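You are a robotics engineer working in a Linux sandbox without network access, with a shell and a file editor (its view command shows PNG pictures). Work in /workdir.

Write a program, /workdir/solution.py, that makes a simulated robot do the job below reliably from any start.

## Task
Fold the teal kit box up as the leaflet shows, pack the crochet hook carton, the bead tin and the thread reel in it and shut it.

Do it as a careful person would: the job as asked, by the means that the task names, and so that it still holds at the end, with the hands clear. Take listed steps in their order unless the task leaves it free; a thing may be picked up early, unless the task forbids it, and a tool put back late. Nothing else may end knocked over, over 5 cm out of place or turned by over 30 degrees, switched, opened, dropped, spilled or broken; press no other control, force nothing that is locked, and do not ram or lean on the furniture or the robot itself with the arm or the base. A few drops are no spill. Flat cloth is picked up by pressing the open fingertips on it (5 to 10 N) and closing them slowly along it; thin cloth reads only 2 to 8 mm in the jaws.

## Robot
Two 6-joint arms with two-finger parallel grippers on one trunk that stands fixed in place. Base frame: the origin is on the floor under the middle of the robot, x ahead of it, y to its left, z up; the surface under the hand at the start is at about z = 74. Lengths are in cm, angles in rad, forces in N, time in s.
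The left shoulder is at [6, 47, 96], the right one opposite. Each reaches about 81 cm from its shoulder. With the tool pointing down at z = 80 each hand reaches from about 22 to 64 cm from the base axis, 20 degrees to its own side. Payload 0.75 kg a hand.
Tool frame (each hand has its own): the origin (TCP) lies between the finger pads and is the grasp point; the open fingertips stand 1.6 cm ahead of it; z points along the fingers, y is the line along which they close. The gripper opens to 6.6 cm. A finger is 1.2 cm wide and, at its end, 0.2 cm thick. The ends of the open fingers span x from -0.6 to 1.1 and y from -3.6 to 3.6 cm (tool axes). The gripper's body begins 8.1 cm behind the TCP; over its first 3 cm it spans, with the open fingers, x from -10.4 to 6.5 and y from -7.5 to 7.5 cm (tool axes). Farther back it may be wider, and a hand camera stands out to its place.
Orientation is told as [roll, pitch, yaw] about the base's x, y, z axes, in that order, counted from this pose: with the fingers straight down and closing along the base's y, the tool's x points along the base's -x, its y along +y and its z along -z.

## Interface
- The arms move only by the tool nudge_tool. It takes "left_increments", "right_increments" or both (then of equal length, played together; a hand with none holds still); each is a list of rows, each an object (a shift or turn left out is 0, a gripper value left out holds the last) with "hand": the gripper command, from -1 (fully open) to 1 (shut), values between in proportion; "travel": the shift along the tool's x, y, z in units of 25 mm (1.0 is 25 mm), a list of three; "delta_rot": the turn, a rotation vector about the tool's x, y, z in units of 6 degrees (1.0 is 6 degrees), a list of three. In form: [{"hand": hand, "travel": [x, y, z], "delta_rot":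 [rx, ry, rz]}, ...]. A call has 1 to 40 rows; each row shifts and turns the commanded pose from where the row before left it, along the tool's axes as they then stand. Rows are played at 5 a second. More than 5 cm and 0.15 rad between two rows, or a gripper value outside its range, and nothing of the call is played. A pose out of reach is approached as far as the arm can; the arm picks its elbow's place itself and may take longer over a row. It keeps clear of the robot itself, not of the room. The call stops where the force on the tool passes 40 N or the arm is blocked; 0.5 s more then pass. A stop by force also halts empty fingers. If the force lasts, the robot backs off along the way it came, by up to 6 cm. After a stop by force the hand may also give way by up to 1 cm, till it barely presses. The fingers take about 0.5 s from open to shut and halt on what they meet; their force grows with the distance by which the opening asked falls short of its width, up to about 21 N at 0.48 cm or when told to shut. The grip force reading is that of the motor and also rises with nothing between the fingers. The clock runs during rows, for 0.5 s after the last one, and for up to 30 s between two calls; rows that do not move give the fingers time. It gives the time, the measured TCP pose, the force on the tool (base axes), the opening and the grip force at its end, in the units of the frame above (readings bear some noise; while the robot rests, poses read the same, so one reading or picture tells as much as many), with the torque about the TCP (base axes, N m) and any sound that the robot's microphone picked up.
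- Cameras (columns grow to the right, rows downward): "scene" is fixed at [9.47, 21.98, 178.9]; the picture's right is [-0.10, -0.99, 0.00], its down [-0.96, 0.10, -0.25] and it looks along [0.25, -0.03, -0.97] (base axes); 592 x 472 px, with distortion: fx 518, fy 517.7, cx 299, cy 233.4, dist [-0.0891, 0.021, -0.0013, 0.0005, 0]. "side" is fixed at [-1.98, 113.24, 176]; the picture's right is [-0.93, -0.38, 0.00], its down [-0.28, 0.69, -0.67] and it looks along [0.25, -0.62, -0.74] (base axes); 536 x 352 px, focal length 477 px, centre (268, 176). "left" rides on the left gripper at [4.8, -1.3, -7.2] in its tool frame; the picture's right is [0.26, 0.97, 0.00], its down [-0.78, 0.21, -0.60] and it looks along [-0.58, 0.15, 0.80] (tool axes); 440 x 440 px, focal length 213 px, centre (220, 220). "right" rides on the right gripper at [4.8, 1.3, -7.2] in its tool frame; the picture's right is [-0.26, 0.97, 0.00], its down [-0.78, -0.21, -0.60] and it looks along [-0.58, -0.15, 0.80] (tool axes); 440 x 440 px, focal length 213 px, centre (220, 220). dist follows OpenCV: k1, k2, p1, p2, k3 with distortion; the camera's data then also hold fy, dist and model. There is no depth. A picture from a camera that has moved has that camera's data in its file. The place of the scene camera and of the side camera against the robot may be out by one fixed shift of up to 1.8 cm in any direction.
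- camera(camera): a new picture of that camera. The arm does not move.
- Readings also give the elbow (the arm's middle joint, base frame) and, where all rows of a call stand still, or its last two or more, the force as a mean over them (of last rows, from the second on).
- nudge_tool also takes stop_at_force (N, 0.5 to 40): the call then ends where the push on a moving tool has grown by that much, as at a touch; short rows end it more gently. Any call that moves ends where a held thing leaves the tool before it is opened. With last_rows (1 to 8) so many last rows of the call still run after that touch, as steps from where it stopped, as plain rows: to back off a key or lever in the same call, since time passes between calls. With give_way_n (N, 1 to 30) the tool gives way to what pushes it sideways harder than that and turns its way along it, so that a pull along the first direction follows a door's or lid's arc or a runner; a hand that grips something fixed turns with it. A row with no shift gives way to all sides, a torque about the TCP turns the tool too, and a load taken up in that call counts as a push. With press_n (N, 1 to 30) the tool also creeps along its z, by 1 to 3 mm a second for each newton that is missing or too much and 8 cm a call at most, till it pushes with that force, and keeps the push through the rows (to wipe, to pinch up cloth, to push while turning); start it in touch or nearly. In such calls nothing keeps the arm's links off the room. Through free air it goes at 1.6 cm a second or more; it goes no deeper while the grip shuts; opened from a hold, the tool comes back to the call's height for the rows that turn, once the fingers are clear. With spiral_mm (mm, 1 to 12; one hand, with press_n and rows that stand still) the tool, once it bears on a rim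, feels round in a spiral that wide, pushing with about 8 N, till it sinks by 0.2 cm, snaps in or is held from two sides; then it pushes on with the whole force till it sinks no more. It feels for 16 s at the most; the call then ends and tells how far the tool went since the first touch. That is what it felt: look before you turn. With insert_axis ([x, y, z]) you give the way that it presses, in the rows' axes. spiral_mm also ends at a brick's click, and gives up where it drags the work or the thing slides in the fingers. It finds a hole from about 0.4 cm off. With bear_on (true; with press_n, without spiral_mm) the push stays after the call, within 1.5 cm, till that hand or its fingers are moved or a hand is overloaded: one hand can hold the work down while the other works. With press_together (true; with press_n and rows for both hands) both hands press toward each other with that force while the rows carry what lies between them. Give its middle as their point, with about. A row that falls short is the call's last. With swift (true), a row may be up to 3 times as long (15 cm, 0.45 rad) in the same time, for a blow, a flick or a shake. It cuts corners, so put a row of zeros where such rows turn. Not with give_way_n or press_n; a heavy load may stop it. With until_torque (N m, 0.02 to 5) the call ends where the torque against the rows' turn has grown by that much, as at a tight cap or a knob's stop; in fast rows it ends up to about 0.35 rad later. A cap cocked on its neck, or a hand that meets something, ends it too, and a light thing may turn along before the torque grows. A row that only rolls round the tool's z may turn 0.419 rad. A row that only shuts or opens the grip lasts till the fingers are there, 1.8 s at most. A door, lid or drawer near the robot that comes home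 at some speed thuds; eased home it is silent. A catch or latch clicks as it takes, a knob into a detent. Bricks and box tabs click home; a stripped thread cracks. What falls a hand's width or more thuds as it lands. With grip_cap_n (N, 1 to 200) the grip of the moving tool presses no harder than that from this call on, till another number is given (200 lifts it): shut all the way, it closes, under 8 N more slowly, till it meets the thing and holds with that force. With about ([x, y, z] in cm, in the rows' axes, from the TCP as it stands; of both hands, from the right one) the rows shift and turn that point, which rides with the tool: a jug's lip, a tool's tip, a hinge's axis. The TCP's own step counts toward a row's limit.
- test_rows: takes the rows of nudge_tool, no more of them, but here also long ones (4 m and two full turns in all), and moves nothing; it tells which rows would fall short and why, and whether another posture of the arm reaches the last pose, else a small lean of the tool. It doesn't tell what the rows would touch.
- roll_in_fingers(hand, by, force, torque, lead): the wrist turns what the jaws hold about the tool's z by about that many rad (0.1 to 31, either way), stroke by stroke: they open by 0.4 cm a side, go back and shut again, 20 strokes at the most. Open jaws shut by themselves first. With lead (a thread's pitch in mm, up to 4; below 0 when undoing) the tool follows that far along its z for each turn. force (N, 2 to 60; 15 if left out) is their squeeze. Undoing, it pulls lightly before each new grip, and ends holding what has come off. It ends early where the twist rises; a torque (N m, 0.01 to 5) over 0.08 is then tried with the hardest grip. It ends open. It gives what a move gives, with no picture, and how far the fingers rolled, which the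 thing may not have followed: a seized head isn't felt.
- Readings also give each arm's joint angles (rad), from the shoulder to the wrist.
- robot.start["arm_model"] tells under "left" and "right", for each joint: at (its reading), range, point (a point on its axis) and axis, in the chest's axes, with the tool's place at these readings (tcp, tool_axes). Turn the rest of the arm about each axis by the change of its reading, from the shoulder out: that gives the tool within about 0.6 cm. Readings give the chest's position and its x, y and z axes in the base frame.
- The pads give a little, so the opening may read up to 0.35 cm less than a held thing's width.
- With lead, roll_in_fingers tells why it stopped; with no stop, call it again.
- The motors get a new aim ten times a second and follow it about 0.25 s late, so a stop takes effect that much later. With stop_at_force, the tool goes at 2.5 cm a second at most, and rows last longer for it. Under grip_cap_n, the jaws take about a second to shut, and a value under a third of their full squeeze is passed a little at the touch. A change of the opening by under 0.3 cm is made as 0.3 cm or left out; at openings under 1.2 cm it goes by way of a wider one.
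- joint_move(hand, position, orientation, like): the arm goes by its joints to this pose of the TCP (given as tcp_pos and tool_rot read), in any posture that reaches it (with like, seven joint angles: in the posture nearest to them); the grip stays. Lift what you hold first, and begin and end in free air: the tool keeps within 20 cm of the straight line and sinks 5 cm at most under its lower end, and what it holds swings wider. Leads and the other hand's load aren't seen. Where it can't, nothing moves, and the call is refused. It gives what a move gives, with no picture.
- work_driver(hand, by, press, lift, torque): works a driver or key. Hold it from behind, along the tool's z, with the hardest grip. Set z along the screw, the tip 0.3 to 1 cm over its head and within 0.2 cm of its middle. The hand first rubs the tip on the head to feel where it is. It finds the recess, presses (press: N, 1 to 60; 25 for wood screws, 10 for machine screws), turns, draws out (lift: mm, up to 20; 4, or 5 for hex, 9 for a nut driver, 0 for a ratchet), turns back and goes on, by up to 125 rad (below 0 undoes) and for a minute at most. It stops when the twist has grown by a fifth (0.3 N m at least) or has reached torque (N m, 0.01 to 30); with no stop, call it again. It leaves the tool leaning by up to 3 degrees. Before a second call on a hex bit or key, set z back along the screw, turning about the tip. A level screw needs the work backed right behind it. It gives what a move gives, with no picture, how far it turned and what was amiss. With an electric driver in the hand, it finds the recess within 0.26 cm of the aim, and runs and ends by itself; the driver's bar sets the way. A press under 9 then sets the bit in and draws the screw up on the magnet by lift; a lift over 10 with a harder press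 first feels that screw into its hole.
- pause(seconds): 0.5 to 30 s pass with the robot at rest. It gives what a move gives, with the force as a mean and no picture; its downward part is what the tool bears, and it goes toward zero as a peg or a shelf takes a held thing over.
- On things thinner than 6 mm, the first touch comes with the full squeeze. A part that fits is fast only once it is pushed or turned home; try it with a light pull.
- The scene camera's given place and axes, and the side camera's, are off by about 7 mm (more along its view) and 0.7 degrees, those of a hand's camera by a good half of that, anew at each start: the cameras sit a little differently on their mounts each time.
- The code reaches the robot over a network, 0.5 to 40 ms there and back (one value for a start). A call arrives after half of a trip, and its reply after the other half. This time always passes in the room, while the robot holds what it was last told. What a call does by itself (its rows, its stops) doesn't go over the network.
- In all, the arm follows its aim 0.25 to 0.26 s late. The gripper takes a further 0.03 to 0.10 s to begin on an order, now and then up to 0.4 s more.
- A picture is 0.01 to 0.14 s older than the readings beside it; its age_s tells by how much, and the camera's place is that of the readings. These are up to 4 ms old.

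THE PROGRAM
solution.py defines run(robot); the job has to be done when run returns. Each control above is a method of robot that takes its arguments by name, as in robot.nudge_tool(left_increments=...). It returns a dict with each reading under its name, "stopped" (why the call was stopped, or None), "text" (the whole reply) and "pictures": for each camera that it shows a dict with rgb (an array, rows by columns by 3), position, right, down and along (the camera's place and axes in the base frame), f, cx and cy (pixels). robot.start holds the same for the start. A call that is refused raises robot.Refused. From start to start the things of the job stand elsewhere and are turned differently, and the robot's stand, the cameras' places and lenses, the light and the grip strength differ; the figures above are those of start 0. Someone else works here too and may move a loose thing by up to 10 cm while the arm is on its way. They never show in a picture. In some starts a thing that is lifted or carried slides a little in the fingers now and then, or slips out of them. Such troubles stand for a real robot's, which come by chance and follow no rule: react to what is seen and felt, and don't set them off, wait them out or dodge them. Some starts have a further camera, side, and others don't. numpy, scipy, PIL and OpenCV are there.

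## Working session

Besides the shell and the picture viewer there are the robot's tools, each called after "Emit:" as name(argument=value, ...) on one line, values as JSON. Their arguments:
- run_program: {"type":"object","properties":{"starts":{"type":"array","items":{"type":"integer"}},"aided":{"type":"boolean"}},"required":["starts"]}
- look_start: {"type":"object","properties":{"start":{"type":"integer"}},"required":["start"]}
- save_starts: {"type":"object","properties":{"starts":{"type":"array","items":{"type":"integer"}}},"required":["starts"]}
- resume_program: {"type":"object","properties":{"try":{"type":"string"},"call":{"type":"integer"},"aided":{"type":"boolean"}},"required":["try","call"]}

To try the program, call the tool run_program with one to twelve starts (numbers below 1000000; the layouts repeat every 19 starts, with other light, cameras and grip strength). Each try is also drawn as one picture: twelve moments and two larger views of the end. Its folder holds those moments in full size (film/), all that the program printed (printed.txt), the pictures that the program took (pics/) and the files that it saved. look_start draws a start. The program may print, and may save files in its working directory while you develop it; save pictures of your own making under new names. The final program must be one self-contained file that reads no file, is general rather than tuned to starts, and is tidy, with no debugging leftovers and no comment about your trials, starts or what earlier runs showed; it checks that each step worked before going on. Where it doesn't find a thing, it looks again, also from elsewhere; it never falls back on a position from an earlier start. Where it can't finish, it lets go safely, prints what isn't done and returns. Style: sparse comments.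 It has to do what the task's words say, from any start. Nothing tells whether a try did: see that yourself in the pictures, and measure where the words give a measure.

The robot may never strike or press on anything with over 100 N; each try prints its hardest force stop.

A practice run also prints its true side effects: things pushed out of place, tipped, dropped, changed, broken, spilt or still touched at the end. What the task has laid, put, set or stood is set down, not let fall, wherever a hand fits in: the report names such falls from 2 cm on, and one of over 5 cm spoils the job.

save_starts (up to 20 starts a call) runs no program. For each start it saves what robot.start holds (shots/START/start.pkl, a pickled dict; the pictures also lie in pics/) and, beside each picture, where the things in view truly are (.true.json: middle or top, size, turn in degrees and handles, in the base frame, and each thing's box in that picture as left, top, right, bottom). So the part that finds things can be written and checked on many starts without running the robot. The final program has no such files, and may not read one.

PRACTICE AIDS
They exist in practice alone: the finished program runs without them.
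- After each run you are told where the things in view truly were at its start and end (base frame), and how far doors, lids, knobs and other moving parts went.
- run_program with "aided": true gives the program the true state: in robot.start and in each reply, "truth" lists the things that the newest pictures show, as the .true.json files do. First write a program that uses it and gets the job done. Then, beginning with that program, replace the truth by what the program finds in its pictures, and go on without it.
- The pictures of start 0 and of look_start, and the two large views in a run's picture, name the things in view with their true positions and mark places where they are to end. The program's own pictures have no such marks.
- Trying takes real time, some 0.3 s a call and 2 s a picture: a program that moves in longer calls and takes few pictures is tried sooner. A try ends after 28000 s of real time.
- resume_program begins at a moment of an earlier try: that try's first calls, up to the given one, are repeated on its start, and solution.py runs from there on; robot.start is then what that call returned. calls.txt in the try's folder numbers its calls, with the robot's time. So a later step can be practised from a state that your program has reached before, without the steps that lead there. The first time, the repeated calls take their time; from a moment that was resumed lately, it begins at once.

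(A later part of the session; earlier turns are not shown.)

View /tmp/m.png

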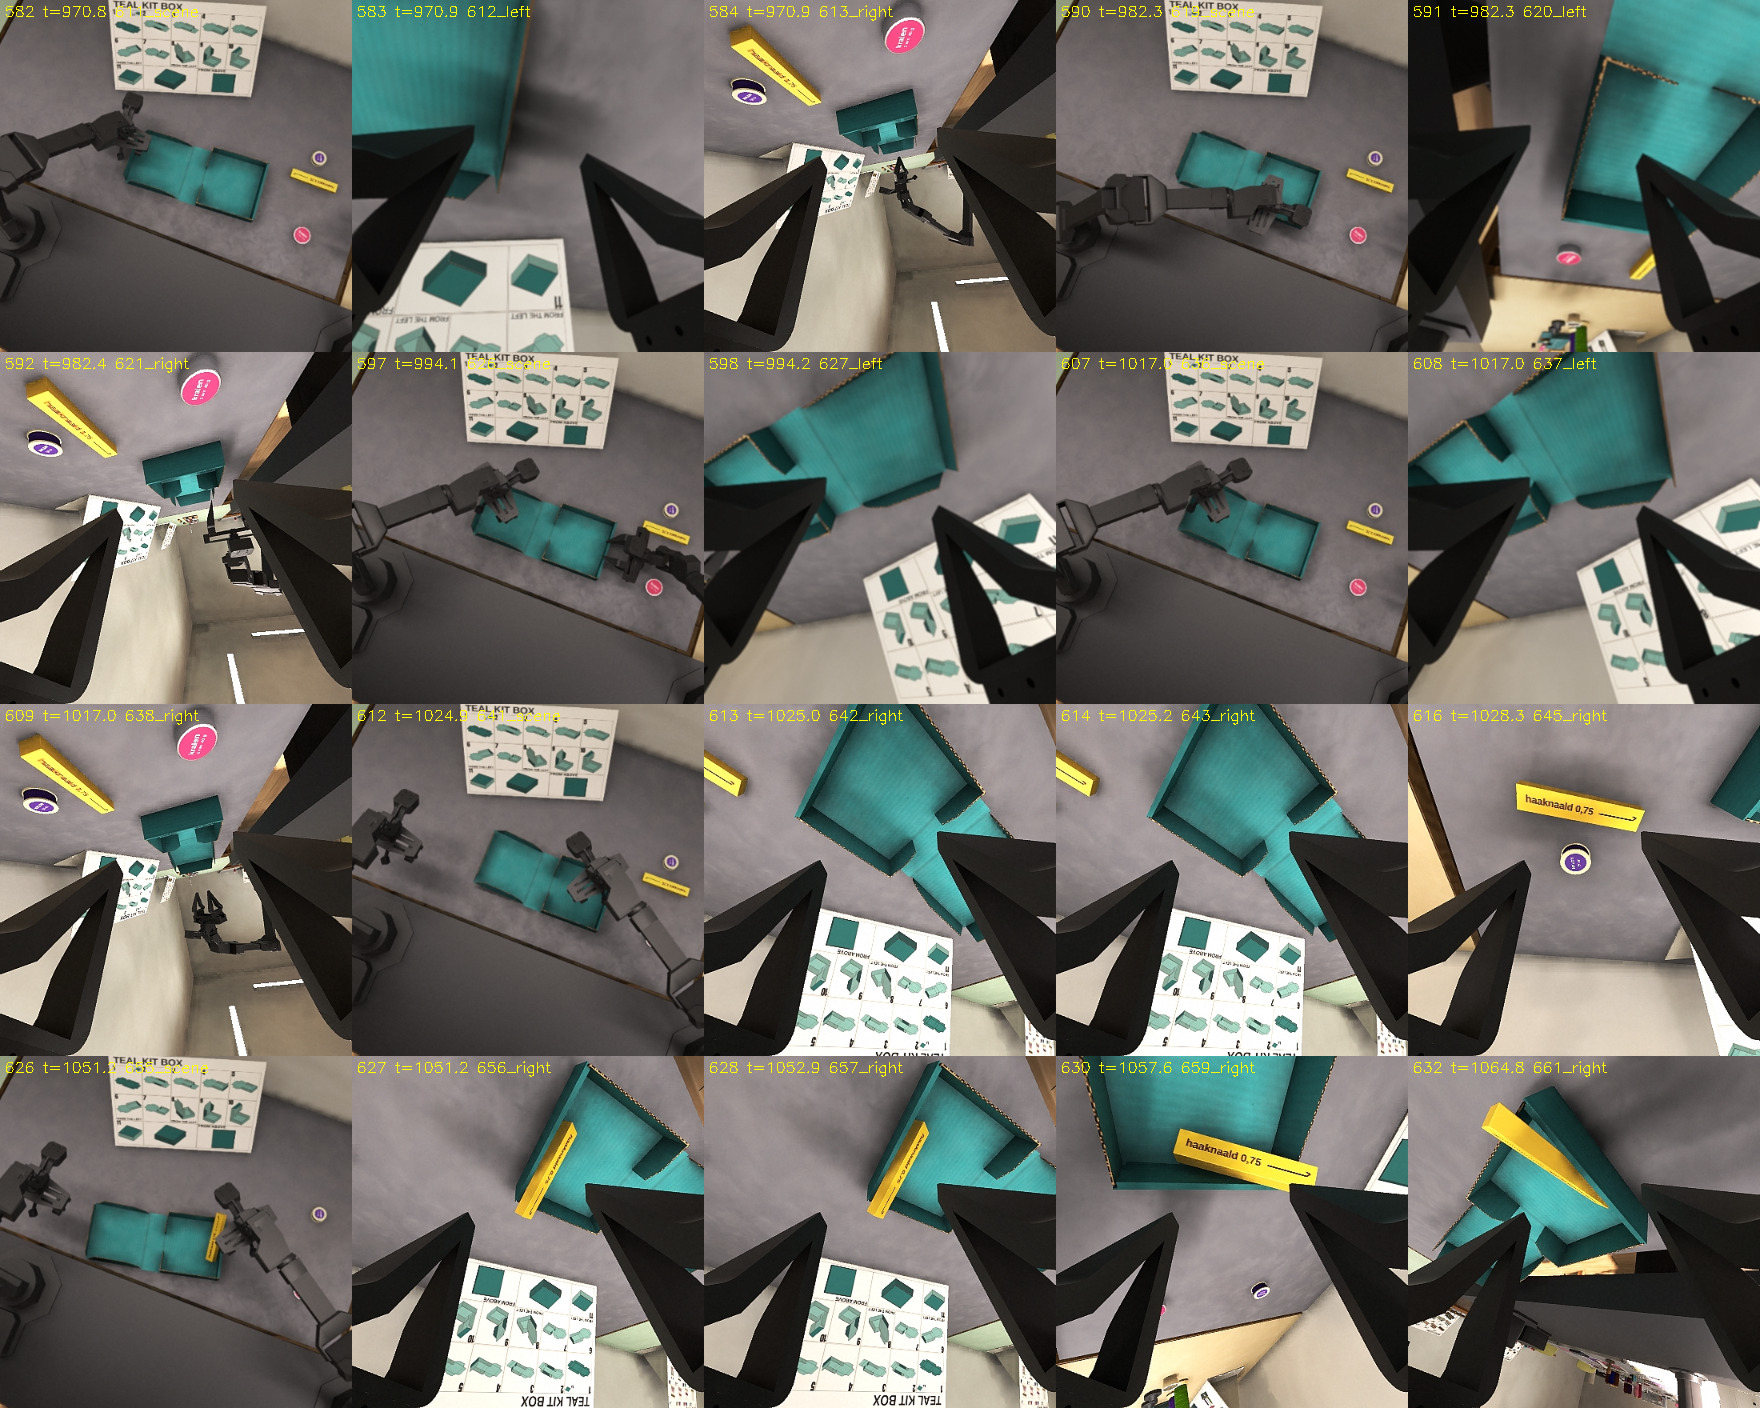

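```bash
cd /workdir && cat mk.py | head -60; ls src; cat src/e_hands.py
```

```text
#!/usr/bin/env python3
"""./mk.py final | ./mk.py [last=K] [resume=RUN first=K] [extra=file.py]"""
import sys,glob,pickle
src=''.join(open(f).read().rstrip('\n')+'\n\n\n' for f in sorted(glob.glob('/workdir/src/[a-z]_*.py'))).rstrip('\n')+'\n'
if sys.argv[1:]!=['final']:
    o=dict(a.split('=') for a in sys.argv[1:]); extra=open(o.pop('extra')).read() if 'extra' in o else ''
    o={k:int(v) if v.isdigit() and k!='resume' else v for k,v in o.items()}
    src+=open('/workdir/dev.py').read().replace('#OPTS','DEV.update(%r)'%o)+extra
    if 'resume' in o: print('resume at',[(f.split('/')[-2],pickle.load(open(f,'rb')).get(o['first'],[None])[0]) for f in sorted(glob.glob('/workdir/runs/%s/marks.pkl'%o['resume']))])
compile(src,'solution.py','exec'); open('/workdir/solution.py','w').write(src); print(src.count('\n'),'lines')
a_geom.py
b_model.py
c_track.py
d_items.py
e_hands.py
f_bench.py
g_fold.py
h_job.py
# ---------------------------------------------------------------- moving the arms

def tool_axes(angles):
    return Rotation.from_euler('xyz', angles).as_matrix() @ np.diag([-1.0, 1, -1])


def pieces(start, end, step, turn):
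    return int(np.ceil(max(1e-3, np.linalg.norm(end.p - start.p) / step, np.linalg.norm(end.force - start.force) / 4,
                           np.degrees(np.linalg.norm(turn_of(start.R.T @ end.R))) / turn) - 1e-6))


def blend(start, end, share):
    return Way(start.p + (end.p - start.p) * share, start.R @ turned(turn_of(start.R.T @ end.R) * share),
               start.gap if end.gap is None else end.gap, start.force + (end.force - start.force) * share)


def in_steps(starts, ways, step, turn):
    """Cuts the hands' ways into equally many short steps."""
    paths = {hand: [starts[hand]] for hand in ways}
    for k in range(max(map(len, ways.values()))):
        legs = {hand: (paths[hand][-1], way[min(k, len(way) - 1)]) for hand, way in ways.items()}
        n = max(pieces(*leg, step, turn) for leg in legs.values())
        for hand, leg in legs.items():
            paths[hand] += [blend(*leg, (i + 1) / n) for i in range(n)]
    return {hand: path[1:] for hand, path in paths.items()}


def row(start, end):
    values = {'travel': (start.R.T @ (end.p - start.p) / 2.5).tolist(),
              'delta_rot': (np.degrees(turn_of(start.R.T @ end.R)) / 6).tolist()}
    return values if end.gap is None else {**values, 'hand': float(np.clip(1 - 2 * end.gap / OPEN, -1, 1))}


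def raised(hand, way, height):
    """The waypoint lifted to a height over the table and drawn in to where the arm reaches."""
    p = vec(*way.p[:2], max(way.p[2], TABLE + height))
    while np.linalg.norm(p - TOOL * way.R[:, 2] - SHOULDER[hand]) > 58:
        p = p + .5 * unit((SHOULDER[hand] - p + TOOL * way.R[:, 2]) * FLAT)
    return Way(p, way.R, way.gap)


def swing(hand, start, end):
    """A straight way on which the wrist turns joint by joint, so never through a limit."""
    first, last = inverse(hand, start.p, start.R), inverse(hand, end.p, end.R)
    if first is None or last is None:
        raise Setback(f'a place is beyond the {hand} arm')
    shares = np.linspace(0, 1, int(np.abs(last - first).max() / .3) + 2)[1:-1]
    way = [Way(start.p + (end.p - start.p) * k, forward(hand, first + (last - first) * k)[1], end.gap) for k in shares]
    return [raised(hand, pose, 0) for pose in way] + [end]


def arm_balls(pose, elbow, hand):
    """Balls that cover an arm, as (centre, radius)."""
    gripper = [(.3, y, z, r) for y, z, r in ((-3.6, .3, 1.8), (0, 0, 2), (3.6, .3, 1.8), (-4, -3.5, 2.9), (0, -4, 3), (4, -3.5, 2.9),
                                           (-5.8, -8, 3.3), (0, -8.5, 5), (5.8, -8, 3.3), (0, -13, 5.2), (0, -17, 5.2))]
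    balls = [(pose.p + pose.R @ ball[:3], ball[3]) for ball in gripper + [(-7.5, 0, -11.5, 4.5), (5, 0, -8, 3.2)]]
    links = np.vstack([np.linspace(pose.p - TOOL * pose.R[:, 2], elbow, 8), np.linspace(elbow, SHOULDER[hand], 6)])
    return balls + list(zip(links, np.linspace(5, 8, len(links))))


class Hands:
    """Moves the hands through true poses, allowing for the joints' offsets, friction and give."""

    def __init__(self, robot, tracker):
        self.robot, self.tracker, self.reading = robot, tracker, robot.start
        self.command, self.aim, self.load, self.lag = {}, {}, {}, {}
        self.pressing, self.clear, self.heard = {}, {}, ''
        for hand in SHOULDER:
            self.resync(hand)

    def read(self, hand):
        return Way(vec(*self.reading[hand + '_tcp_pos']), tool_axes(self.reading[hand + '_tool_rot']))

    def joints(self, hand):
        return inverse(hand, *self.read(hand)[:2])

    def pose(self, hand):
        return Way(*forward(hand, self.joints(hand) + self.tracker.offsets(hand)))

    def tip(self, hand, y=0.0, x=.25):
        pose = self.pose(hand)
        return pose.p + pose.R @ vec(x, y, 1.6)

    def gap(self, hand):
        return self.reading[hand + '_finger_gap']

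    def resync(self, hand):
        self.command[hand], self.aim[hand] = self.read(hand), self.pose(hand)
        self.load[hand], self.lag[hand] = self.joints(hand), np.zeros(6)

    def trim(self, hand):
        """Corrects the record of the command, which every stop upsets, by where the free hand has come to rest."""
        pose, aim, command = self.pose(hand), self.aim[hand], self.command[hand]
        self.command[hand] = Way(command.p + pose.p - aim.p, pose.R @ aim.R.T @ command.R)

    def commanded(self, hand, way):
        """The pose to command next so that the hand arrives at a waypoint."""
        q = inverse(hand, way.p, way.R)
        if q is None or q[1] > 1.23 or not .1 < q[4] < 2.2 or abs(q[5]) > 3.05:
            raise Setback(f'a place is beyond the {hand} arm')
        q = q - self.tracker.offsets(hand)
        load = q + wind_up(hand, q, way.force)
        self.lag[hand] = np.clip(self.lag[hand] - 8 * wrap(load - self.load[hand]), *friction_band(q))
        self.load[hand] = load
        return Way(*forward(hand, load - self.lag[hand]), way.gap)

    def play(self, paths, options):
        """Plays the steps. Returns the number of the step at which the robot stopped, or None."""
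        rows, owners, commands = {hand: [] for hand in paths}, [], dict(self.command)
        for k in range(len(next(iter(paths.values())))):
            aims = {hand: [self.commanded(hand, path[k])] for hand, path in paths.items()}
            for hand, steps in in_steps(commands, aims, 4.9, 8.3).items():
                rows[hand] += [row(a, b) for a, b in zip([commands[hand]] + steps, steps)]
                commands[hand] = steps[-1]._replace(gap=None)
            owners += [k] * len(steps)
        for first in range(0, len(owners), 40):
            calls = {hand + '_increments': its[first:first + 40] for hand, its in rows.items()}
            self.reading = self.robot.nudge_tool(**calls, **options)
            text = self.reading['text']
            self.heard += ' '.join(re.findall(r'heard: (.*)', text))
            stop = re.search(r'stopped in row (\d+)', text) or re.search(r'out of reach.*?row (\d+)', text)
            if stop or self.reading['stopped']:
                for hand in SHOULDER if self.reading['stopped'] else paths:
                    self.resync(hand)
                return owners[min(first + int(stop[1] if stop else 1), len(owners)) - 1]
        self.command = commands
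        self.aim.update({hand: path[-1]._replace(gap=None) for hand, path in paths.items()})
        return None

    def go(self, ways, step=2.0, turn=4.6, cap=None, tries=3):
        """Moves each hand along its way, and takes the way up again after a stop. Returns whether it got to the end."""
        options = {} if cap is None else {'grip_cap_n': cap}
        for hand, way in ways.items():
            self.pressing.pop(hand, None)
            if way[-1].force.any():
                self.pressing[hand] = way[-1]
        for _ in range(tries):
            slack = {hand: [way] for hand, way in self.pressing.items() if not self.aim[hand].force.any()}
            paths = in_steps(self.aim, {**slack, **ways}, step, turn)
            stop = self.play(paths, options)
            if stop is None:
                return True
            ways, options = {hand: paths[hand][stop:] for hand in ways}, {}
        return False

    def move(self, hand, *way, **options):
        return self.go({hand: way}, **options)

    def approach(self, hand, *way, cap=None, tries=2):
        """Moves quickly through free air."""
        if not self.move(hand, *way, way[-1], step=4, turn=7.4, cap=cap, tries=tries):
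            raise Setback(f'the {hand} arm was held up')
        self.trim(hand)

    def travel(self, hand, *way, height=8):
        """Goes to a way's start over the top of everything on the table, and then along it."""
        height = max(height, self.tracker.height() + 4.5)
        start, end = raised(hand, self.aim[hand], height), raised(hand, way[0], height)
        self.approach(hand, start, *swing(hand, start, end), *way, cap=200)

    def park(self, hand, pose):
        if pieces(self.aim[hand], pose, 2.5, 8) > 1 or self.gap(hand) < OPEN - .5:
            self.travel(hand, pose, height=14)

    def stow(self, hand):
        p = SHOULDER[hand] * (0, .95, 0) + vec(29, 0, 98)
        self.park(hand, Way(p, leaning(hand, p, 0), OPEN))

    def picture(self, camera):
        data = self.robot.camera(camera=camera)['pictures'][camera]
        picture = Picture(camera, data, self.joints(camera) if camera in SHOULDER else None)
        for hand in SHOULDER:
            if hand != camera:
                picture.hide(arm_balls(self.pose(hand), vec(*self.reading[hand + '_elbow']), hand), *self.tracker.eye(picture))
            elif self.gap(hand) > OPEN - .5:
                picture.known *= self.clear.get(hand, 1)
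        return picture


class Crease:
    """A fold line as one hand works on it. Places are (out, h): across the line and up from the table."""

    def __init__(self, hand, origin, outward, pitch=0, sign=None):
        self.hand, self.origin, self.outward, self.pitch = hand, origin, outward, pitch
        along = cross(UP, outward)
        self.along = along * np.sign(along @ (SHOULDER[hand] - origin))
        self.sign = sign or np.sign(cross(UP, origin - SHOULDER[hand]) @ outward)
        self.corner = .25 if not pitch else .8 if self.axes(0)[2, 0] < 0 else -.3

    def axes(self, roll):
        """Tool axes with the jaws across the line and the hand rolled inward."""
        body = cos(self.pitch) * (UP * cos(roll) - self.outward * sin(roll)) + sin(self.pitch) * self.along
        return frame(-body, self.sign * (self.outward * cos(roll) + UP * sin(roll)))

    def middle(self, place, roll, gap=None, force=(0, 0), y=0.0):
        return tip_at(self.origin + self.outward * place[0] + UP * place[1], self.axes(roll), gap,
                      self.outward * force[0] + UP * force[1], self.sign * y, self.corner)

    def inner(self, place, roll, span, force=(0, 0), squeeze=0.0):
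        return self.middle(place, roll, span - squeeze, force, -span / 2)

    def outer(self, place, roll, span):
        return self.middle(place, roll, span, y=span / 2)

    def tip(self, hands, side):
        """Where the inner (-1) or the outer (1) fingertip is."""
        offset = hands.tip(self.hand, side * self.sign * hands.gap(self.hand) / 2, self.corner) - self.origin
        return vec(offset @ self.outward, offset[2])

    def roll(self, hands):
        return np.degrees(np.arcsin(self.sign * hands.pose(self.hand).R[2, 1]))
```

```bash
cd /workdir && cat dev.py | cut -c1-220; ./mk.py
```

```text
# ================================================================ dev layer
import pickle, traceback, glob, time
DEV = dict(resume=None, first=0, last=99, verbose=0)
#OPTS
NAMES={'left side':'near side','right side':'far side','left front ear':'near front ear','right front ear':'far front ear','left back ear':'near back ear','right back ear':'far back ear','front wall':'front','wall top':'
def short(k): return {'flap':'fl','front':'fw','back':'bw','inner':'iw'}.get(k) or ''.join(w[0] for w in k.split())
class Spy:
    def __init__(s,robot): s.r=robot; s.start=robot.start; s.Refused=robot.Refused; s.n=0; s.log=[]; s.T={}; s.text=[]; s.job=None; s.tag=''; s.misses=[]; s.looks=[]; s.bias=np.zeros(3); s.take(robot.start)
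    def take(s,r):
        for t in r.get('truth') or []:
            k=t['name'].replace('teal kit box ','').replace('teal kit ','')
            if k in NAMES: s.T[NAMES[k]]=dict(t,n=s.n)
        e=dict(r,n=s.n,tag=s.tag); e.pop('pictures',None); s.log.append(e)
    def say(s,*a): s.text.append('%3d '%s.n+' '.join(map(str,a)))
    def angles(s,fresh=False):
        if 'box' not in s.T: return ''
        b=s.T['box']; return ' '.join('%s=%.0f'%(short(k),s.T[k]['now']) for k in FOLDS if k in s.T and abs(s.T[k]['now'])>.5 and (not fresh or s.T[k]['n']==s.n))+' box %s %s t%s'%(b['centre'],b['yaw'],b['tilt'])
    def nudge_tool(s,**k):
        s.n+=1
        try: r=s.r.nudge_tool(**k)
        except s.Refused as e: s.say('REFUSED',e); raise
        s.take(r); H=s.job.hands; keep=H.reading; H.reading=r; out=''
        for a in SHOULDER:
            if a+'_increments' in k:
                tip=about(UP,-s.job.box['yaw'])@(H.tip(a)-s.job.box.point(0,0)); out+=' %s%d (%.2f %.2f %.2f) g%.2f/%.0f F%s'%(a[0].upper(),len(k[a+'_increments']),*tip,r[a+'_finger_gap'],r[a+'_gripper_force'],np.round(r
        H.reading=keep
        extra=[l[:110] for l in r['text'].split('\n') if not l.startswith(('left_','right_','chest','time_s','left joints','right joints','stops so far'))]
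        s.say('  .',s.tag,out,s.angles(1),*(['>>']+extra if extra else [])); return r
    def camera(s,camera):
        s.n+=1; r=s.r.camera(camera=camera); s.take(r)
        s.log[-1].update(camera=camera,data={k:v for k,v in r['pictures'][camera].items() if k!='rgb'},state=s.job.box.state.copy(),balls=[b for a in SHOULDER if a!=camera for b in arm_balls(s.job.hands.pose(a),vec(*s.jo
    def pause(s,seconds): s.n+=1; r=s.r.pause(seconds=seconds); s.take(r); return r
def traced(cls,name):
    f=getattr(cls,name)
    def g(self,*a,**k):
        old=SPY.tag; SPY.tag=name
        if name not in ('travel','stow'): SPY.say(name,*[np.round(x,1).tolist() if isinstance(x,np.ndarray) else x for x in a if isinstance(x,(str,int,float,np.ndarray,Spot))])
        try: return f(self,*a,**k)
        except Setback as e:
            if not getattr(e,'said',0): SPY.say('SETBACK',name,e); e.said=1; SPY.trouble.append('%d %s: %s'%(SPY.n,name,e))
            raise
        finally: SPY.tag=old
    setattr(cls,name,g)
for c,names in ((Hands,'travel'),(Bench,'slide_box carry find_things drag_blank'),(Folder,'lever_up overbend twist_ear crease_front roll_front_over press_home sweep_ear bear_on_front hold_down bring_lid_over tuck_flap pr
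    for n in names.split():
        if hasattr(c,n): traced(c,n)
_observe=Tracker.observe; _misfit=Fit.misfit; _trim=Hands.trim
def misfit(self): SPY.quality=q=_misfit(self); return q
def trim(self,hand):
    p,a=self.pose(hand),self.aim[hand]; e=p.p-a.p; r=np.degrees(np.linalg.norm(turn_of(p.R@a.R.T))); SPY.misses.append((SPY.n,hand,*e,r))
    if np.linalg.norm(e)>.6 or r>1.5: SPY.say('  MISS',hand,e.round(2),'%.1f'%r)
    _trim(self,hand)
def observe(self,*pictures):
    loose=[k for k in FOLDS if self.spread(k)>1.8]; SPY.quality=(9,9,9); before=self.state.copy(),self.P.copy(); ok=_observe(self,*pictures); T=SPY.T; e=''; fix=[]
    SPY.looks.append(dict(n=SPY.n,before=before,ok=ok,pictures=[p.number for p in pictures]))
    if 'box' in T:
        true=vec(*T['box']['centre'][:2],T['box']['yaw']); d=self.state[:3]-true
        if self.P[-1,-1]>0: SPY.bias=d*(1,1,0)
        d=d-SPY.bias; e='d(%.2f %.2f %.1f) '%tuple(d)
        if self.P[-1,-1]==0 and DEV.get('net'):
            if np.hypot(*d[:2])>.7 or abs(d[2])>2.5: fix.append('pose')
            fix+=[k for k in FOLDS if k in T and T[k]['n']>SPY.n-4 and self.spread(k)<4.5 and abs(T[k]['now']-self[k])>(16 if 'ear' in k or k in('top','inner') else 9)]
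    SPY.say('  SEE' if ok else '  BLIND',''.join(p.camera[0] for p in pictures),'q%.2f %.2f %.0f'%tuple(SPY.quality),'c%.0f'%self.cost,'(%.1f %.1f %.0f)'%(self['x'],self['y'],self['yaw']),e+' '.join('%s %.0f~%.0f%s'%(sho
    if fix and ok:
        SPY.trouble.append('%d net %s'%(SPY.n,','.join(map(short,fix))))
        for k,v in zip(('x','y','yaw'),true+SPY.bias): self.expect(k,v,.2)
        for k in fix:
            if k!='pose': self.expect(k,T[k]['now'],1)
    return ok
_picture=Hands.picture
def picture(self,camera): p=_picture(self,camera); p.number=SPY.n; return p
Tracker.observe,Fit.misfit,Hands.trim,Hands.picture=observe,misfit,trim,picture
_note=Bench.note_things
def note(self,picture,names=KINDS,*a):
    shown=_note(self,picture,names,*a); SPY.say('  THINGS',picture.camera[0],*['%s %s h%.0f %s'%(n,self.things[n].xy.round(1),self.things[n].heading,(self.things[n].xy-SPY.T[n]['centre'][:2]).round(1) if n in SPY.T else 
Bench.note_things=note
_attempt=Job.attempt
def attempt(self,step):
    k=[s for _,s in Job.STEPS].index(step); H=self.hands; H.robot=None
    SPY.marks[k]=SPY.n,pickle.dumps((self.box.state,self.box.P,self.box.mounts,{n:tuple(s) for n,s in self.things.items()},{a:tuple(w) for a,w in H.command.items()},{a:tuple(w) for a,w in H.aim.items()},H.load,H.lag,H.cl
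    if k>DEV['last']: raise KeyboardInterrupt
    SPY.say('==',k,Job.STEPS[k][0]); n=SPY.n
    try: return _attempt(self,step)
    finally: SPY.say('-- calls',SPY.n-n,SPY.angles()); SPY.summary.append('%d@%d'%(k,n))
Job.attempt=attempt
def run(robot):
    global SPY
    SPY=Spy(robot); SPY.marks={}; SPY.summary=[]; SPY.trouble=[]; job=SPY.job=Job.__new__(Job); t0=time.time()
    if DEV['resume']:
        H=job.hands=Hands.__new__(Hands); B=job.box=Tracker(); H.robot,H.tracker,H.pressing,H.heard=SPY,B,{},''
        found=[(np.abs(np.array(pickle.loads(b)[9]['left_tcp_pos']+pickle.loads(b)[9]['right_tcp_pos'])-np.r_[robot.start['left_tcp_pos'],robot.start['right_tcp_pos']]).sum()+abs(pickle.loads(b)[9]['time_s']-robot.start[
        err,_,SPY.n,blob,f=min(found); print('resumed',f.split('/')[-2],'%.2f'%err)
        B.state,B.P,B.mounts,things,cmd,aim,H.load,H.lag,H.clear,H.reading,SPY.T,SPY.bias=pickle.loads(blob)
        job.things={n:Spot(*s) for n,s in things.items()}; job.set_down=set(job.things); H.command={a:Way(*w) for a,w in cmd.items()}; H.aim={a:Way(*w) for a,w in aim.items()}
    else: job.__init__(SPY)
    job.STEPS=Job.STEPS[DEV['first']:]
    try: job.work()
    except KeyboardInterrupt: pass
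    except Exception: print(traceback.format_exc()[-900:])
    finally:
        open('trace.txt','w').write('\n'.join(SPY.text)+'\n'); pickle.dump(SPY.log,open('log.pkl','wb')); pickle.dump(SPY.marks,open('marks.pkl','wb')); pickle.dump((SPY.looks,SPY.misses),open('looks.pkl','wb'))
        print(' '.join(SPY.summary),'calls',SPY.n,'%.0fs'%(time.time()-t0)); print('; '.join(SPY.trouble)[:500]); print(SPY.angles())
1947 lines
```

```bash
cd /workdir && cat src/d_items.py; sed -n '/^class Tracker/,$p' src/c_track.py
```

```text
# ---------------------------------------------------------------- the things to pack

# hues and size of the coloured part seen from above, its height, and the thing's length and width
Kind = namedtuple('Kind', 'hues size level length width')
KINDS = {'tin': Kind((318, 356), (4.3, 4.3), 1.8, 4.9, 4.9),
         'reel': Kind((250, 295), (2.7, 2.7), 1.8, 4.2, 4.2),
         'carton': Kind((38, 66), (14.3, 3.3), .85, 14, 2.6)}
THICKNESS = 1.75
Spot = namedtuple('Spot', 'xy heading')


def sightings(name, picture, eye):
    """Patches of the thing's colour and size that stand out from their ground, as (misfit, spot), best first."""
    kind, plan, found = KINDS[name], Plan((14, -46), (76, 60), 6), []
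    hsv = cv2.cvtColor(np.float32(cv2.GaussianBlur(picture.rgb, (0, 0), .6)), cv2.COLOR_RGB2HSV)

    def coloured(least, slack):
        image = cv2.inRange(hsv, (kind.hues[0] - slack, least, 35), (kind.hues[1] + slack, 1, 255))
        return np.uint8(plan.of(picture, image, *eye, kind.level) > 127)

    for least, bridged in ((.23, 7), (.38, 7), (.23, 1), (.3, 3)):
        faint, patches = coloured(.65 * least, 10), cv2.morphologyEx(coloured(least, 0), cv2.MORPH_CLOSE, disc(bridged))
        for contour in cv2.findContours(patches, cv2.RETR_EXTERNAL, cv2.CHAIN_APPROX_NONE)[0]:
            points = np.float32(contour[:, 0, ::-1] / plan.per_cm + plan.low)
            middle, sides, heading = cv2.minAreaRect(points)
            if min(sides) < 1.2 or cv2.contourArea(points) < .55 * np.prod(sides):
                continue
            misfit = np.hypot(*np.log((np.sort(sides)[::-1] + .2) / kind.size) * (1, .4 if name == 'carton' else 1))
            rim, inside = (cv2.drawContours(np.zeros_like(faint), [contour], 0, 1, width) for width in (20, -1))
            if misfit < .45 and faint[(rim > 0) & (cv2.dilate(inside, disc(11)) == 0)].mean() < .35:
                found.append((misfit, Spot(vec(*middle), heading + 90 * (sides[1] > sides[0]))))
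    return sorted(found, key=lambda sighting: sighting[0])


def spine(name, spot):
    """Points along a thing's middle, half its width from its outline."""
    reach = (KINDS[name].length - KINDS[name].width) / 2
    return spot.xy + np.outer(np.linspace(-reach, reach, int(reach) + 1), polar(spot.heading))


def room(points, name, spot):
    """The least distance from points on the table to a thing."""
    return np.linalg.norm(points[:, None] - spine(name, spot), axis=2).min() - KINDS[name].width / 2


def grip_axes(heading, tilt):
    """Tool axes with level jaws that close across the heading."""
    return about(UP, heading) @ frame(vec(sin(tilt), 0, -cos(tilt)), vec(0, 1, 0))


def hand_points(gap):
    """Points on the outside of the fingers and on the underside of the gripper, in tool axes."""
    points = [(.25 + a * wide, side * (gap / 2 + b * thick), z) for side in (-1, 1) for a in (-1, 0, 1) for b in (0, 1)
              for z, wide, thick in ((1.6, .6, .2), (0, 1.2, .9), (-1.6, 1.8, 1.6), (-3.4, 2.5, 2.3))]
    for xs, ys, z in (((-2.8, 2.3), (-7.7, -4, 0, 4, 7.7), -7), ((-10.5, -8, -5.5), (-2.3, 0, 2.3), -9.6),
                      ((4.4, 6.6), (-2.3, 0, 2.3), -6.4), ((-8, 4), (-2.3, 2.3), -15)):
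        points += [(x, y, z) for x in xs for y in ys]
    return np.array(points)


class Relief(Plan):
    """How high the box, the other things and the robot's platform stand, with a narrow and with a wide berth."""

    def __init__(self, box, others):
        super().__init__(per_cm=4)
        heights = np.float32(16 * (self.xy[..., 0] < 19.6))
        shapes = [(box.point(0, 0)[:2] + corners[:, :2] @ about(UP, box['yaw'])[:2, :2].T, corners[:, 2].max(), .3)
                  for corners in box.corners() if corners[:, 2].max() > 1]
        shapes += [(spine(name, spot)[[0, -1]], 1.9, KINDS[name].width) for name, spot in others]
        for points, height, width in sorted(shapes, key=lambda shape: shape[1]):
            cells = self.cells(points)[:, ::-1].copy()
            cv2.fillConvexPoly(heights, cells, height)
            cv2.polylines(heights, [cells], True, height, int(width * self.per_cm))
        self.layers = [cv2.dilate(heights, disc(size)) for size in (3, 9)]

    def crowding(self, points):
        cells, h = tuple(self.cells(points[:, :2]).T), points[:, 2] - TABLE
        return sum(weight * ((layer[cells] > 0) & (h < layer[cells] + more)).any()
                   for layer, more, weight in zip(self.layers, (0, .8), (1.5, .4)))


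def grips(hand, name, here, there, relief):
    """How well a hand can take a thing here and set it down there, and its axes for both."""
    def rate(spot, R):
        ways = [tip_at(vec(*spot.xy, TABLE + h), R) for h in (.5, 7)]
        points = ways[0].p + hand_points(KINDS[name].width + (1.7 if spot is here else 1)) @ R.T
        return min(margin(hand, ways), .5) - relief.crowding(points) + .05 * R[:, 0] @ unit((SHOULDER[hand] - ways[0].p) * FLAT)

    def best(spot, tilt):
        headings = spot.heading + np.arange(0, 360, 180 if name == 'carton' else 22.5)
        return max(((rate(spot, R), R) for R in (grip_axes(h, tilt) for h in headings)), key=lambda pair: pair[0])

    options = []
    for tilt in (0, 10, -10, 20, -20, 30, -30, 40):
        taking, setting = best(here, tilt), best(there, tilt)
        options.append((taking[0] + setting[0] - 1 - .008 * abs(tilt), taking[1], setting[1]))
    return max(options, key=lambda option: option[0])
class Tracker:
    """A Kalman filter over the box's pose, its folds, the joints' offsets and the cameras' mounts."""

    # for each unknown, its spread at the start and its play from picture to picture
    UNKNOWNS = {'x': ([9], [0]), 'y': ([9], [0]), 'yaw': ([30], [0]), **{name: ([.05], [0]) for name in FOLDS},
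                'scene': ([1.2] * 3 + [.7] * 3, [.07] * 3 + [.03] * 3),
                **{hand: ([1.2, 1.2, 1.2, 3.5, 2.5, 2.5, .4, .4, .5, .3, .3, .3],
                          [.1, .1, .1, .3, .25, .25, .06, .06, .06, .1, .1, .1]) for hand in SHOULDER}}

    def __init__(self):
        self.spreads, self.play = (np.concatenate(part) for part in zip(*self.UNKNOWNS.values()))
        owners = np.array([name for name, (spreads, _) in self.UNKNOWNS.items() for _ in spreads])
        self.index = {name: np.flatnonzero(owners == name) for name in self.UNKNOWNS}
        self.mounts, self.cost = {}, 0.0
        self.restart((0, 0))

    def restart(self, centre):
        self.P = np.diag(self.spreads ** 2)
        self.state = np.r_[centre, np.zeros(len(self.P) - 2)]

    def __getitem__(self, name):
        return float(self.state[self.index[name][0]])

    def spread(self, name):
        return float(np.sqrt(self.P[self.index[name][0], self.index[name][0]]))

    def expect(self, name, value, spread):
        i = self.index[name][0]
        self.state[i], self.P[i], self.P[:, i] = value, 0, 0
        self.P[i, i] = spread ** 2

    def guess(self, values):
        for name, (value, spread) in values.items():
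            self.expect(name, value, spread)

    def loosen(self, name, spread):
        self.expect(name, self[name], np.hypot(self.spread(name), spread))

    def jostle(self, shift=1.1, turn=2.5):
        for name, spread in (('x', shift), ('y', shift), ('yaw', turn)):
            self.loosen(name, spread)

    def doubt(self):
        self.jostle(2, 6)
        for name in FOLDS:
            if abs(self[name]) > 3:
                self.expect(name, self[name], max(self.spread(name), 10))

    def settle(self, camera):
        """Takes a camera's calibration as final."""
        self.P[self.index[camera]], self.P[:, self.index[camera]] = 0, 0

    def offsets(self, hand):
        return np.radians(self.state[self.index[hand][:6]])

    @staticmethod
    def angles(state):
        return tuple(state[3:3 + len(FOLDS)])

    def corners(self):
        return folded(self.angles(self.state))[0]

    def height(self):
        return self.corners()[..., 2].max()

    def direction(self, u, v, h=0.0):
        return about(UP, self['yaw']) @ vec(u, v, h)

    def point(self, u, v, h=0.0):
        return vec(self['x'], self['y'], TABLE) + self.direction(u, v, h)

    def eye(self, picture, state=None):
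        """The camera's true place and axes."""
        error = (self.state if state is None else state)[self.index[picture.camera]]
        place, axes = picture.place + error[-6:-3], picture.axes
        if picture.camera in SHOULDER:
            p, R = forward(picture.camera, picture.joints + np.radians(error[:6]))
            place, axes = self.mounts[picture.camera]
            place, axes = p + R @ (place + error[-6:-3]), axes @ R.T
        return place, turned(np.radians(error[-3:])) @ axes

    def sight(self, picture, state):
        """Rotation and shift from the box's axes to the camera's."""
        place, axes = self.eye(picture, state)
        return axes @ about(UP, state[2]), axes @ (vec(state[0], state[1], TABLE) - place)

    def expected(self, picture):
        return picture.render(*self.sight(picture, self.state), self.angles(self.state))

    def fit_fingertips(self, hand, pictures):
        """Corrects a hand camera's mount by where it sees the open fingertips."""
        gray = np.float32(np.percentile([p.rgb.max(2) for p in pictures], 70, axis=0))
        rows = self.index[hand][6:]

        def pixel(point, error):
            place, axes = self.mounts[hand]
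            return pictures[0].pixels(turned(np.radians(error[3:])) @ axes @ (point - place - error[:3]))

        for side in (-1, 1):
            tip, error = vec(.25, 3.46 * side, 1.6), self.state[rows]
            expected = pixel(tip, error)
            along = unit(expected - pixel(vec(.25, 3.9 * side, -.5), error))
            corner = np.int32(expected) - 45
            patch = cv2.resize(gray[corner[1]:corner[1] + 90, corner[0]:corner[0] + 90], None, fx=3, fy=3)
            dark, light = np.percentile(patch, [8, 60])
            _, labels, stats, _ = cv2.connectedComponentsWithStats(np.uint8(patch <= dark + .4 * (light - dark)))
            finger = (np.argwhere(labels == 1 + stats[1:, 4].argmax())[:, ::-1] + .5) / 3 - .5 + corner
            seen = np.mean([finger[(finger @ about(UP, a)[:2, :2] @ along).argmax()] for a in (-42, 42)], 0)
            H = np.zeros((2, len(self.state)))
            H[:, rows] = np.column_stack([pixel(tip, error + d) - expected for d in np.eye(6) * .01]) / .01
            inverse_spread = np.linalg.inv(H @ self.P @ H.T + np.eye(2))
            if (seen - expected) @ inverse_spread @ (seen - expected) < 16:
                gain = self.P @ H.T @ inverse_spread
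                self.state += gain @ (seen - expected)
                self.P -= gain @ H @ self.P

    def screen(self, picture):
        """Leaves out of a picture what the robot's platform covers and the print on the lid."""
        place, axes = self.eye(picture)
        picture.cover((np.array([(-30, -70, 77), (20.5, -70, 77), (20.5, 70, 77), (-30, 70, 77)]) - place) @ axes.T)
        R, t = self.sight(picture, self.state)
        lid, normal = (part[list(PANELS).index('lid')] @ R.T for part in folded(self.angles(self.state))[:2])
        if normal @ (lid[0] + t) > 0:
            picture.cover(.84 * lid[:4] + .16 * lid[:4].mean(0) + t)

    def observe(self, *pictures):
        """Fits the box to pictures of one moment, each from another camera. Returns whether it fitted."""
        for picture in pictures:
            self.screen(picture)
        pictures = [picture for picture in pictures if (self.expected(picture) * picture.known).sum() > 1500]
        if not pictures:
            return False
        fit = Fit(self, pictures)
        information = fit.solve()
        if (fit.misfit() > (.2, .15, 35 + 10 * len(pictures))).any():
            return False
        state = self.state
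        for _ in range(3):
            here, H, prior = fit.linearised(state)
            gain, precision = self.P @ H.T, np.linalg.inv(prior)
            state = self.state + gain @ precision @ (fit.z - here + H @ (state - self.state))
        self.state, self.cost = state, fit.cost(fit.z, 2)
        self.P -= gain @ (precision - precision @ np.linalg.inv(precision + information) @ precision) @ gain.T
        self.P = (self.P + self.P.T) / 2
        return True

    def search(self, picture, turns):
        """Moves the estimate to where the box's outline, turned by one of the turns, matches a picture best."""
        plan = Plan()
        eye = self.eye(picture)
        found = plan.of(picture, (1.4 * picture.teal - .4) * picture.known, *eye)
        shape = plan.of(picture, self.expected(picture), *eye)
        centre = ((vec(self['x'], self['y']) - plan.low) * plan.per_cm)[::-1]
        best = None
        for turn in turns:
            warp = cv2.getRotationMatrix2D(tuple(centre), turn, 1)
            warp[:, 2] += 80 - centre
            score = cv2.filter2D(found, -1, cv2.warpAffine(shape, warp, (161, 161)), borderType=cv2.BORDER_CONSTANT)
            if best is None or score.max() > best[0]:
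                best = score.max(), plan.xy[np.unravel_index(score.argmax(), score.shape)], turn
        _, (x, y), turn = best
        self.guess({'x': (x, 2), 'y': (y, 2), 'yaw': (self['yaw'] + turn, 4)})
```

Emit:
run_program(starts=[108], aided=true)

```text
start 108: the program ran to its end; ended at 1104 s after 650 calls; force stops 5, the hardest at 44 N; side effects: none; picture: runs/072_start108/film.png
truly, at the start (base frame, cm): teal kit box middle [36.0, 18.3, 74.1], turned -15.0 degrees; crochet hook carton middle [41.5, -16.4, 74.8], turned 21.0 degrees; teal kit box inside top [36.1, 18.5, 74.2], turned -15.0 degrees; bead tin middle [32.0, -7.0, 74.9], turned -87.0 degrees; thread reel middle [51.9, -3.5, 74.9], turned -118.0 degrees; teal kit box back wall middle [38.9, 29.1, 74.1], turned to 0.0 degrees (shut 90.0, open 0.0); teal kit box right back ear middle [49.8, 26.2, 74.1], turned to 0.0 degrees (shut 90.0, open 0.0); teal kit box right side middle [47.0, 15.5, 74.1], turned to 0.0 degrees (shut 90.0, open 0.0); teal kit box inner wall middle [31.7, 1.9, 74.1], turned to -0.0 degrees (shut 90.0, open 0.0); teal kit box left back ear middle [28.0, 31.9, 74.1], turned to 0.0 degrees (shut 90.0, open 0.0); teal kit box right front ear middle [44.1, 4.7, 74.1], turned to 0.0 degrees (shut 90.0, open 0.0); teal kit box left side middle [25.1, 21.2, 74.1], turned to 0.0 degrees (shut 90.0, open 0.0); teal kit box wall top middle [32.5, 4.7, 74.1], turned to -0.0 degrees (shut 90.0, open 0.0); teal kit box lid middle [41.6, 39.6, 74.1], turned to -0.0 degrees (shut 90.0, open 0.0); teal kit box right lid wing middle [51.8, 37.3, 74.1], turned to 0.0 degrees (shut 90.0, open 0.0); teal kit box front wall middle [33.2, 7.5, 74.1], turned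 to 0.0 degrees (shut 90.0, open 0.0)
truly, at the end (base frame, cm): teal kit box middle [38.1, -0.9, 74.1], turned 0.0 degrees; crochet hook carton middle [38.1, 2.4, 75.0], turned 0.0 degrees; bead tin middle [34.1, -3.2, 75.1], turned -132.0 degrees; thread reel middle [41.8, -3.1, 75.1], turned -119.0 degrees; small bead cup middle [44.0, -68.5, 75.3], turned -90.0 degrees; teal kit box wall top middle [38.2, -9.2, 79.5], turned to 94.8 degrees (shut 90.0, open 0.0); teal kit box left front ear middle [32.5, -9.2, 76.8], turned to 89.6 degrees (shut 90.0, open 0.0); cone seat middle [40.0, -78.0, 75.1], turned -90.0 degrees; teal kit box front wall middle [38.2, -9.4, 76.8], turned to 89.5 degrees (shut 90.0, open 0.0); teal kit box inner wall middle [38.2, -8.9, 76.8], turned to 84.4 degrees (shut 90.0, open 0.0); teal kit box lid flap middle [38.2, -8.5, 77.1], turned to 87.3 degrees (shut 90.0, open 0.0); teal kit box left back ear middle [32.3, 7.3, 76.8], turned to 89.6 degrees (shut 90.0, open 0.0); teal kit box back wall middle [38.0, 7.7, 76.8], turned to 87.8 degrees (shut 90.0, open 0.0)
truly, parts that move: teal kit box back wall turns from 90 (shut) to 0 (open) degrees: 0 at the start, -11.8 to 90.5 on the way, 87.8 at the end; teal kit box right back ear turns from 90 (shut) to 0 (open) degrees: 0 at the start, -54.4 to 92.1 on the way, 90.4 at the end; teal kit box right side turns from 90 (shut) to 0 (open) degrees: 0 at the start, 0 to 156.5 on the way, 89.8 at the end; teal kit box inner wall turns from 90 (shut) to 0 (open) degrees: -0 at the start, -0.1 to 133.1 on the way, 84.4 at the end; teal kit box left back ear turns from 90 (shut) to 0 (open) degrees: 0 at the start, -56.3 to 94.1 on the way, 89.6 at the end; teal kit box right front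 ear turns from 90 (shut) to 0 (open) degrees: 0 at the start, -54.4 to 159.5 on the way, 89.6 at the end; teal kit box left side turns from 90 (shut) to 0 (open) degrees: 0 at the start, 0 to 156.8 on the way, 89.8 at the end; teal kit box wall top turns from 90 (shut) to 0 (open) degrees: -0 at the start, -0.1 to 96.5 on the way, 94.8 at the end
0@0 1@36 2@64 3@230 4@278 5@281 6@321 7@359 8@375 9@498 10@533 11@558 12@617 calls 650 796s
596 carry: the reel was not brought to its place
fw=90 t=95 iw=84 bw=88 l=93 fl=87 ns=90 nw=93 nfe=90 nbe=90 fs=90 fw=93 ffe=90 fbe=90 box [38.1, -0.9, 74.1] 0.0 t0
```

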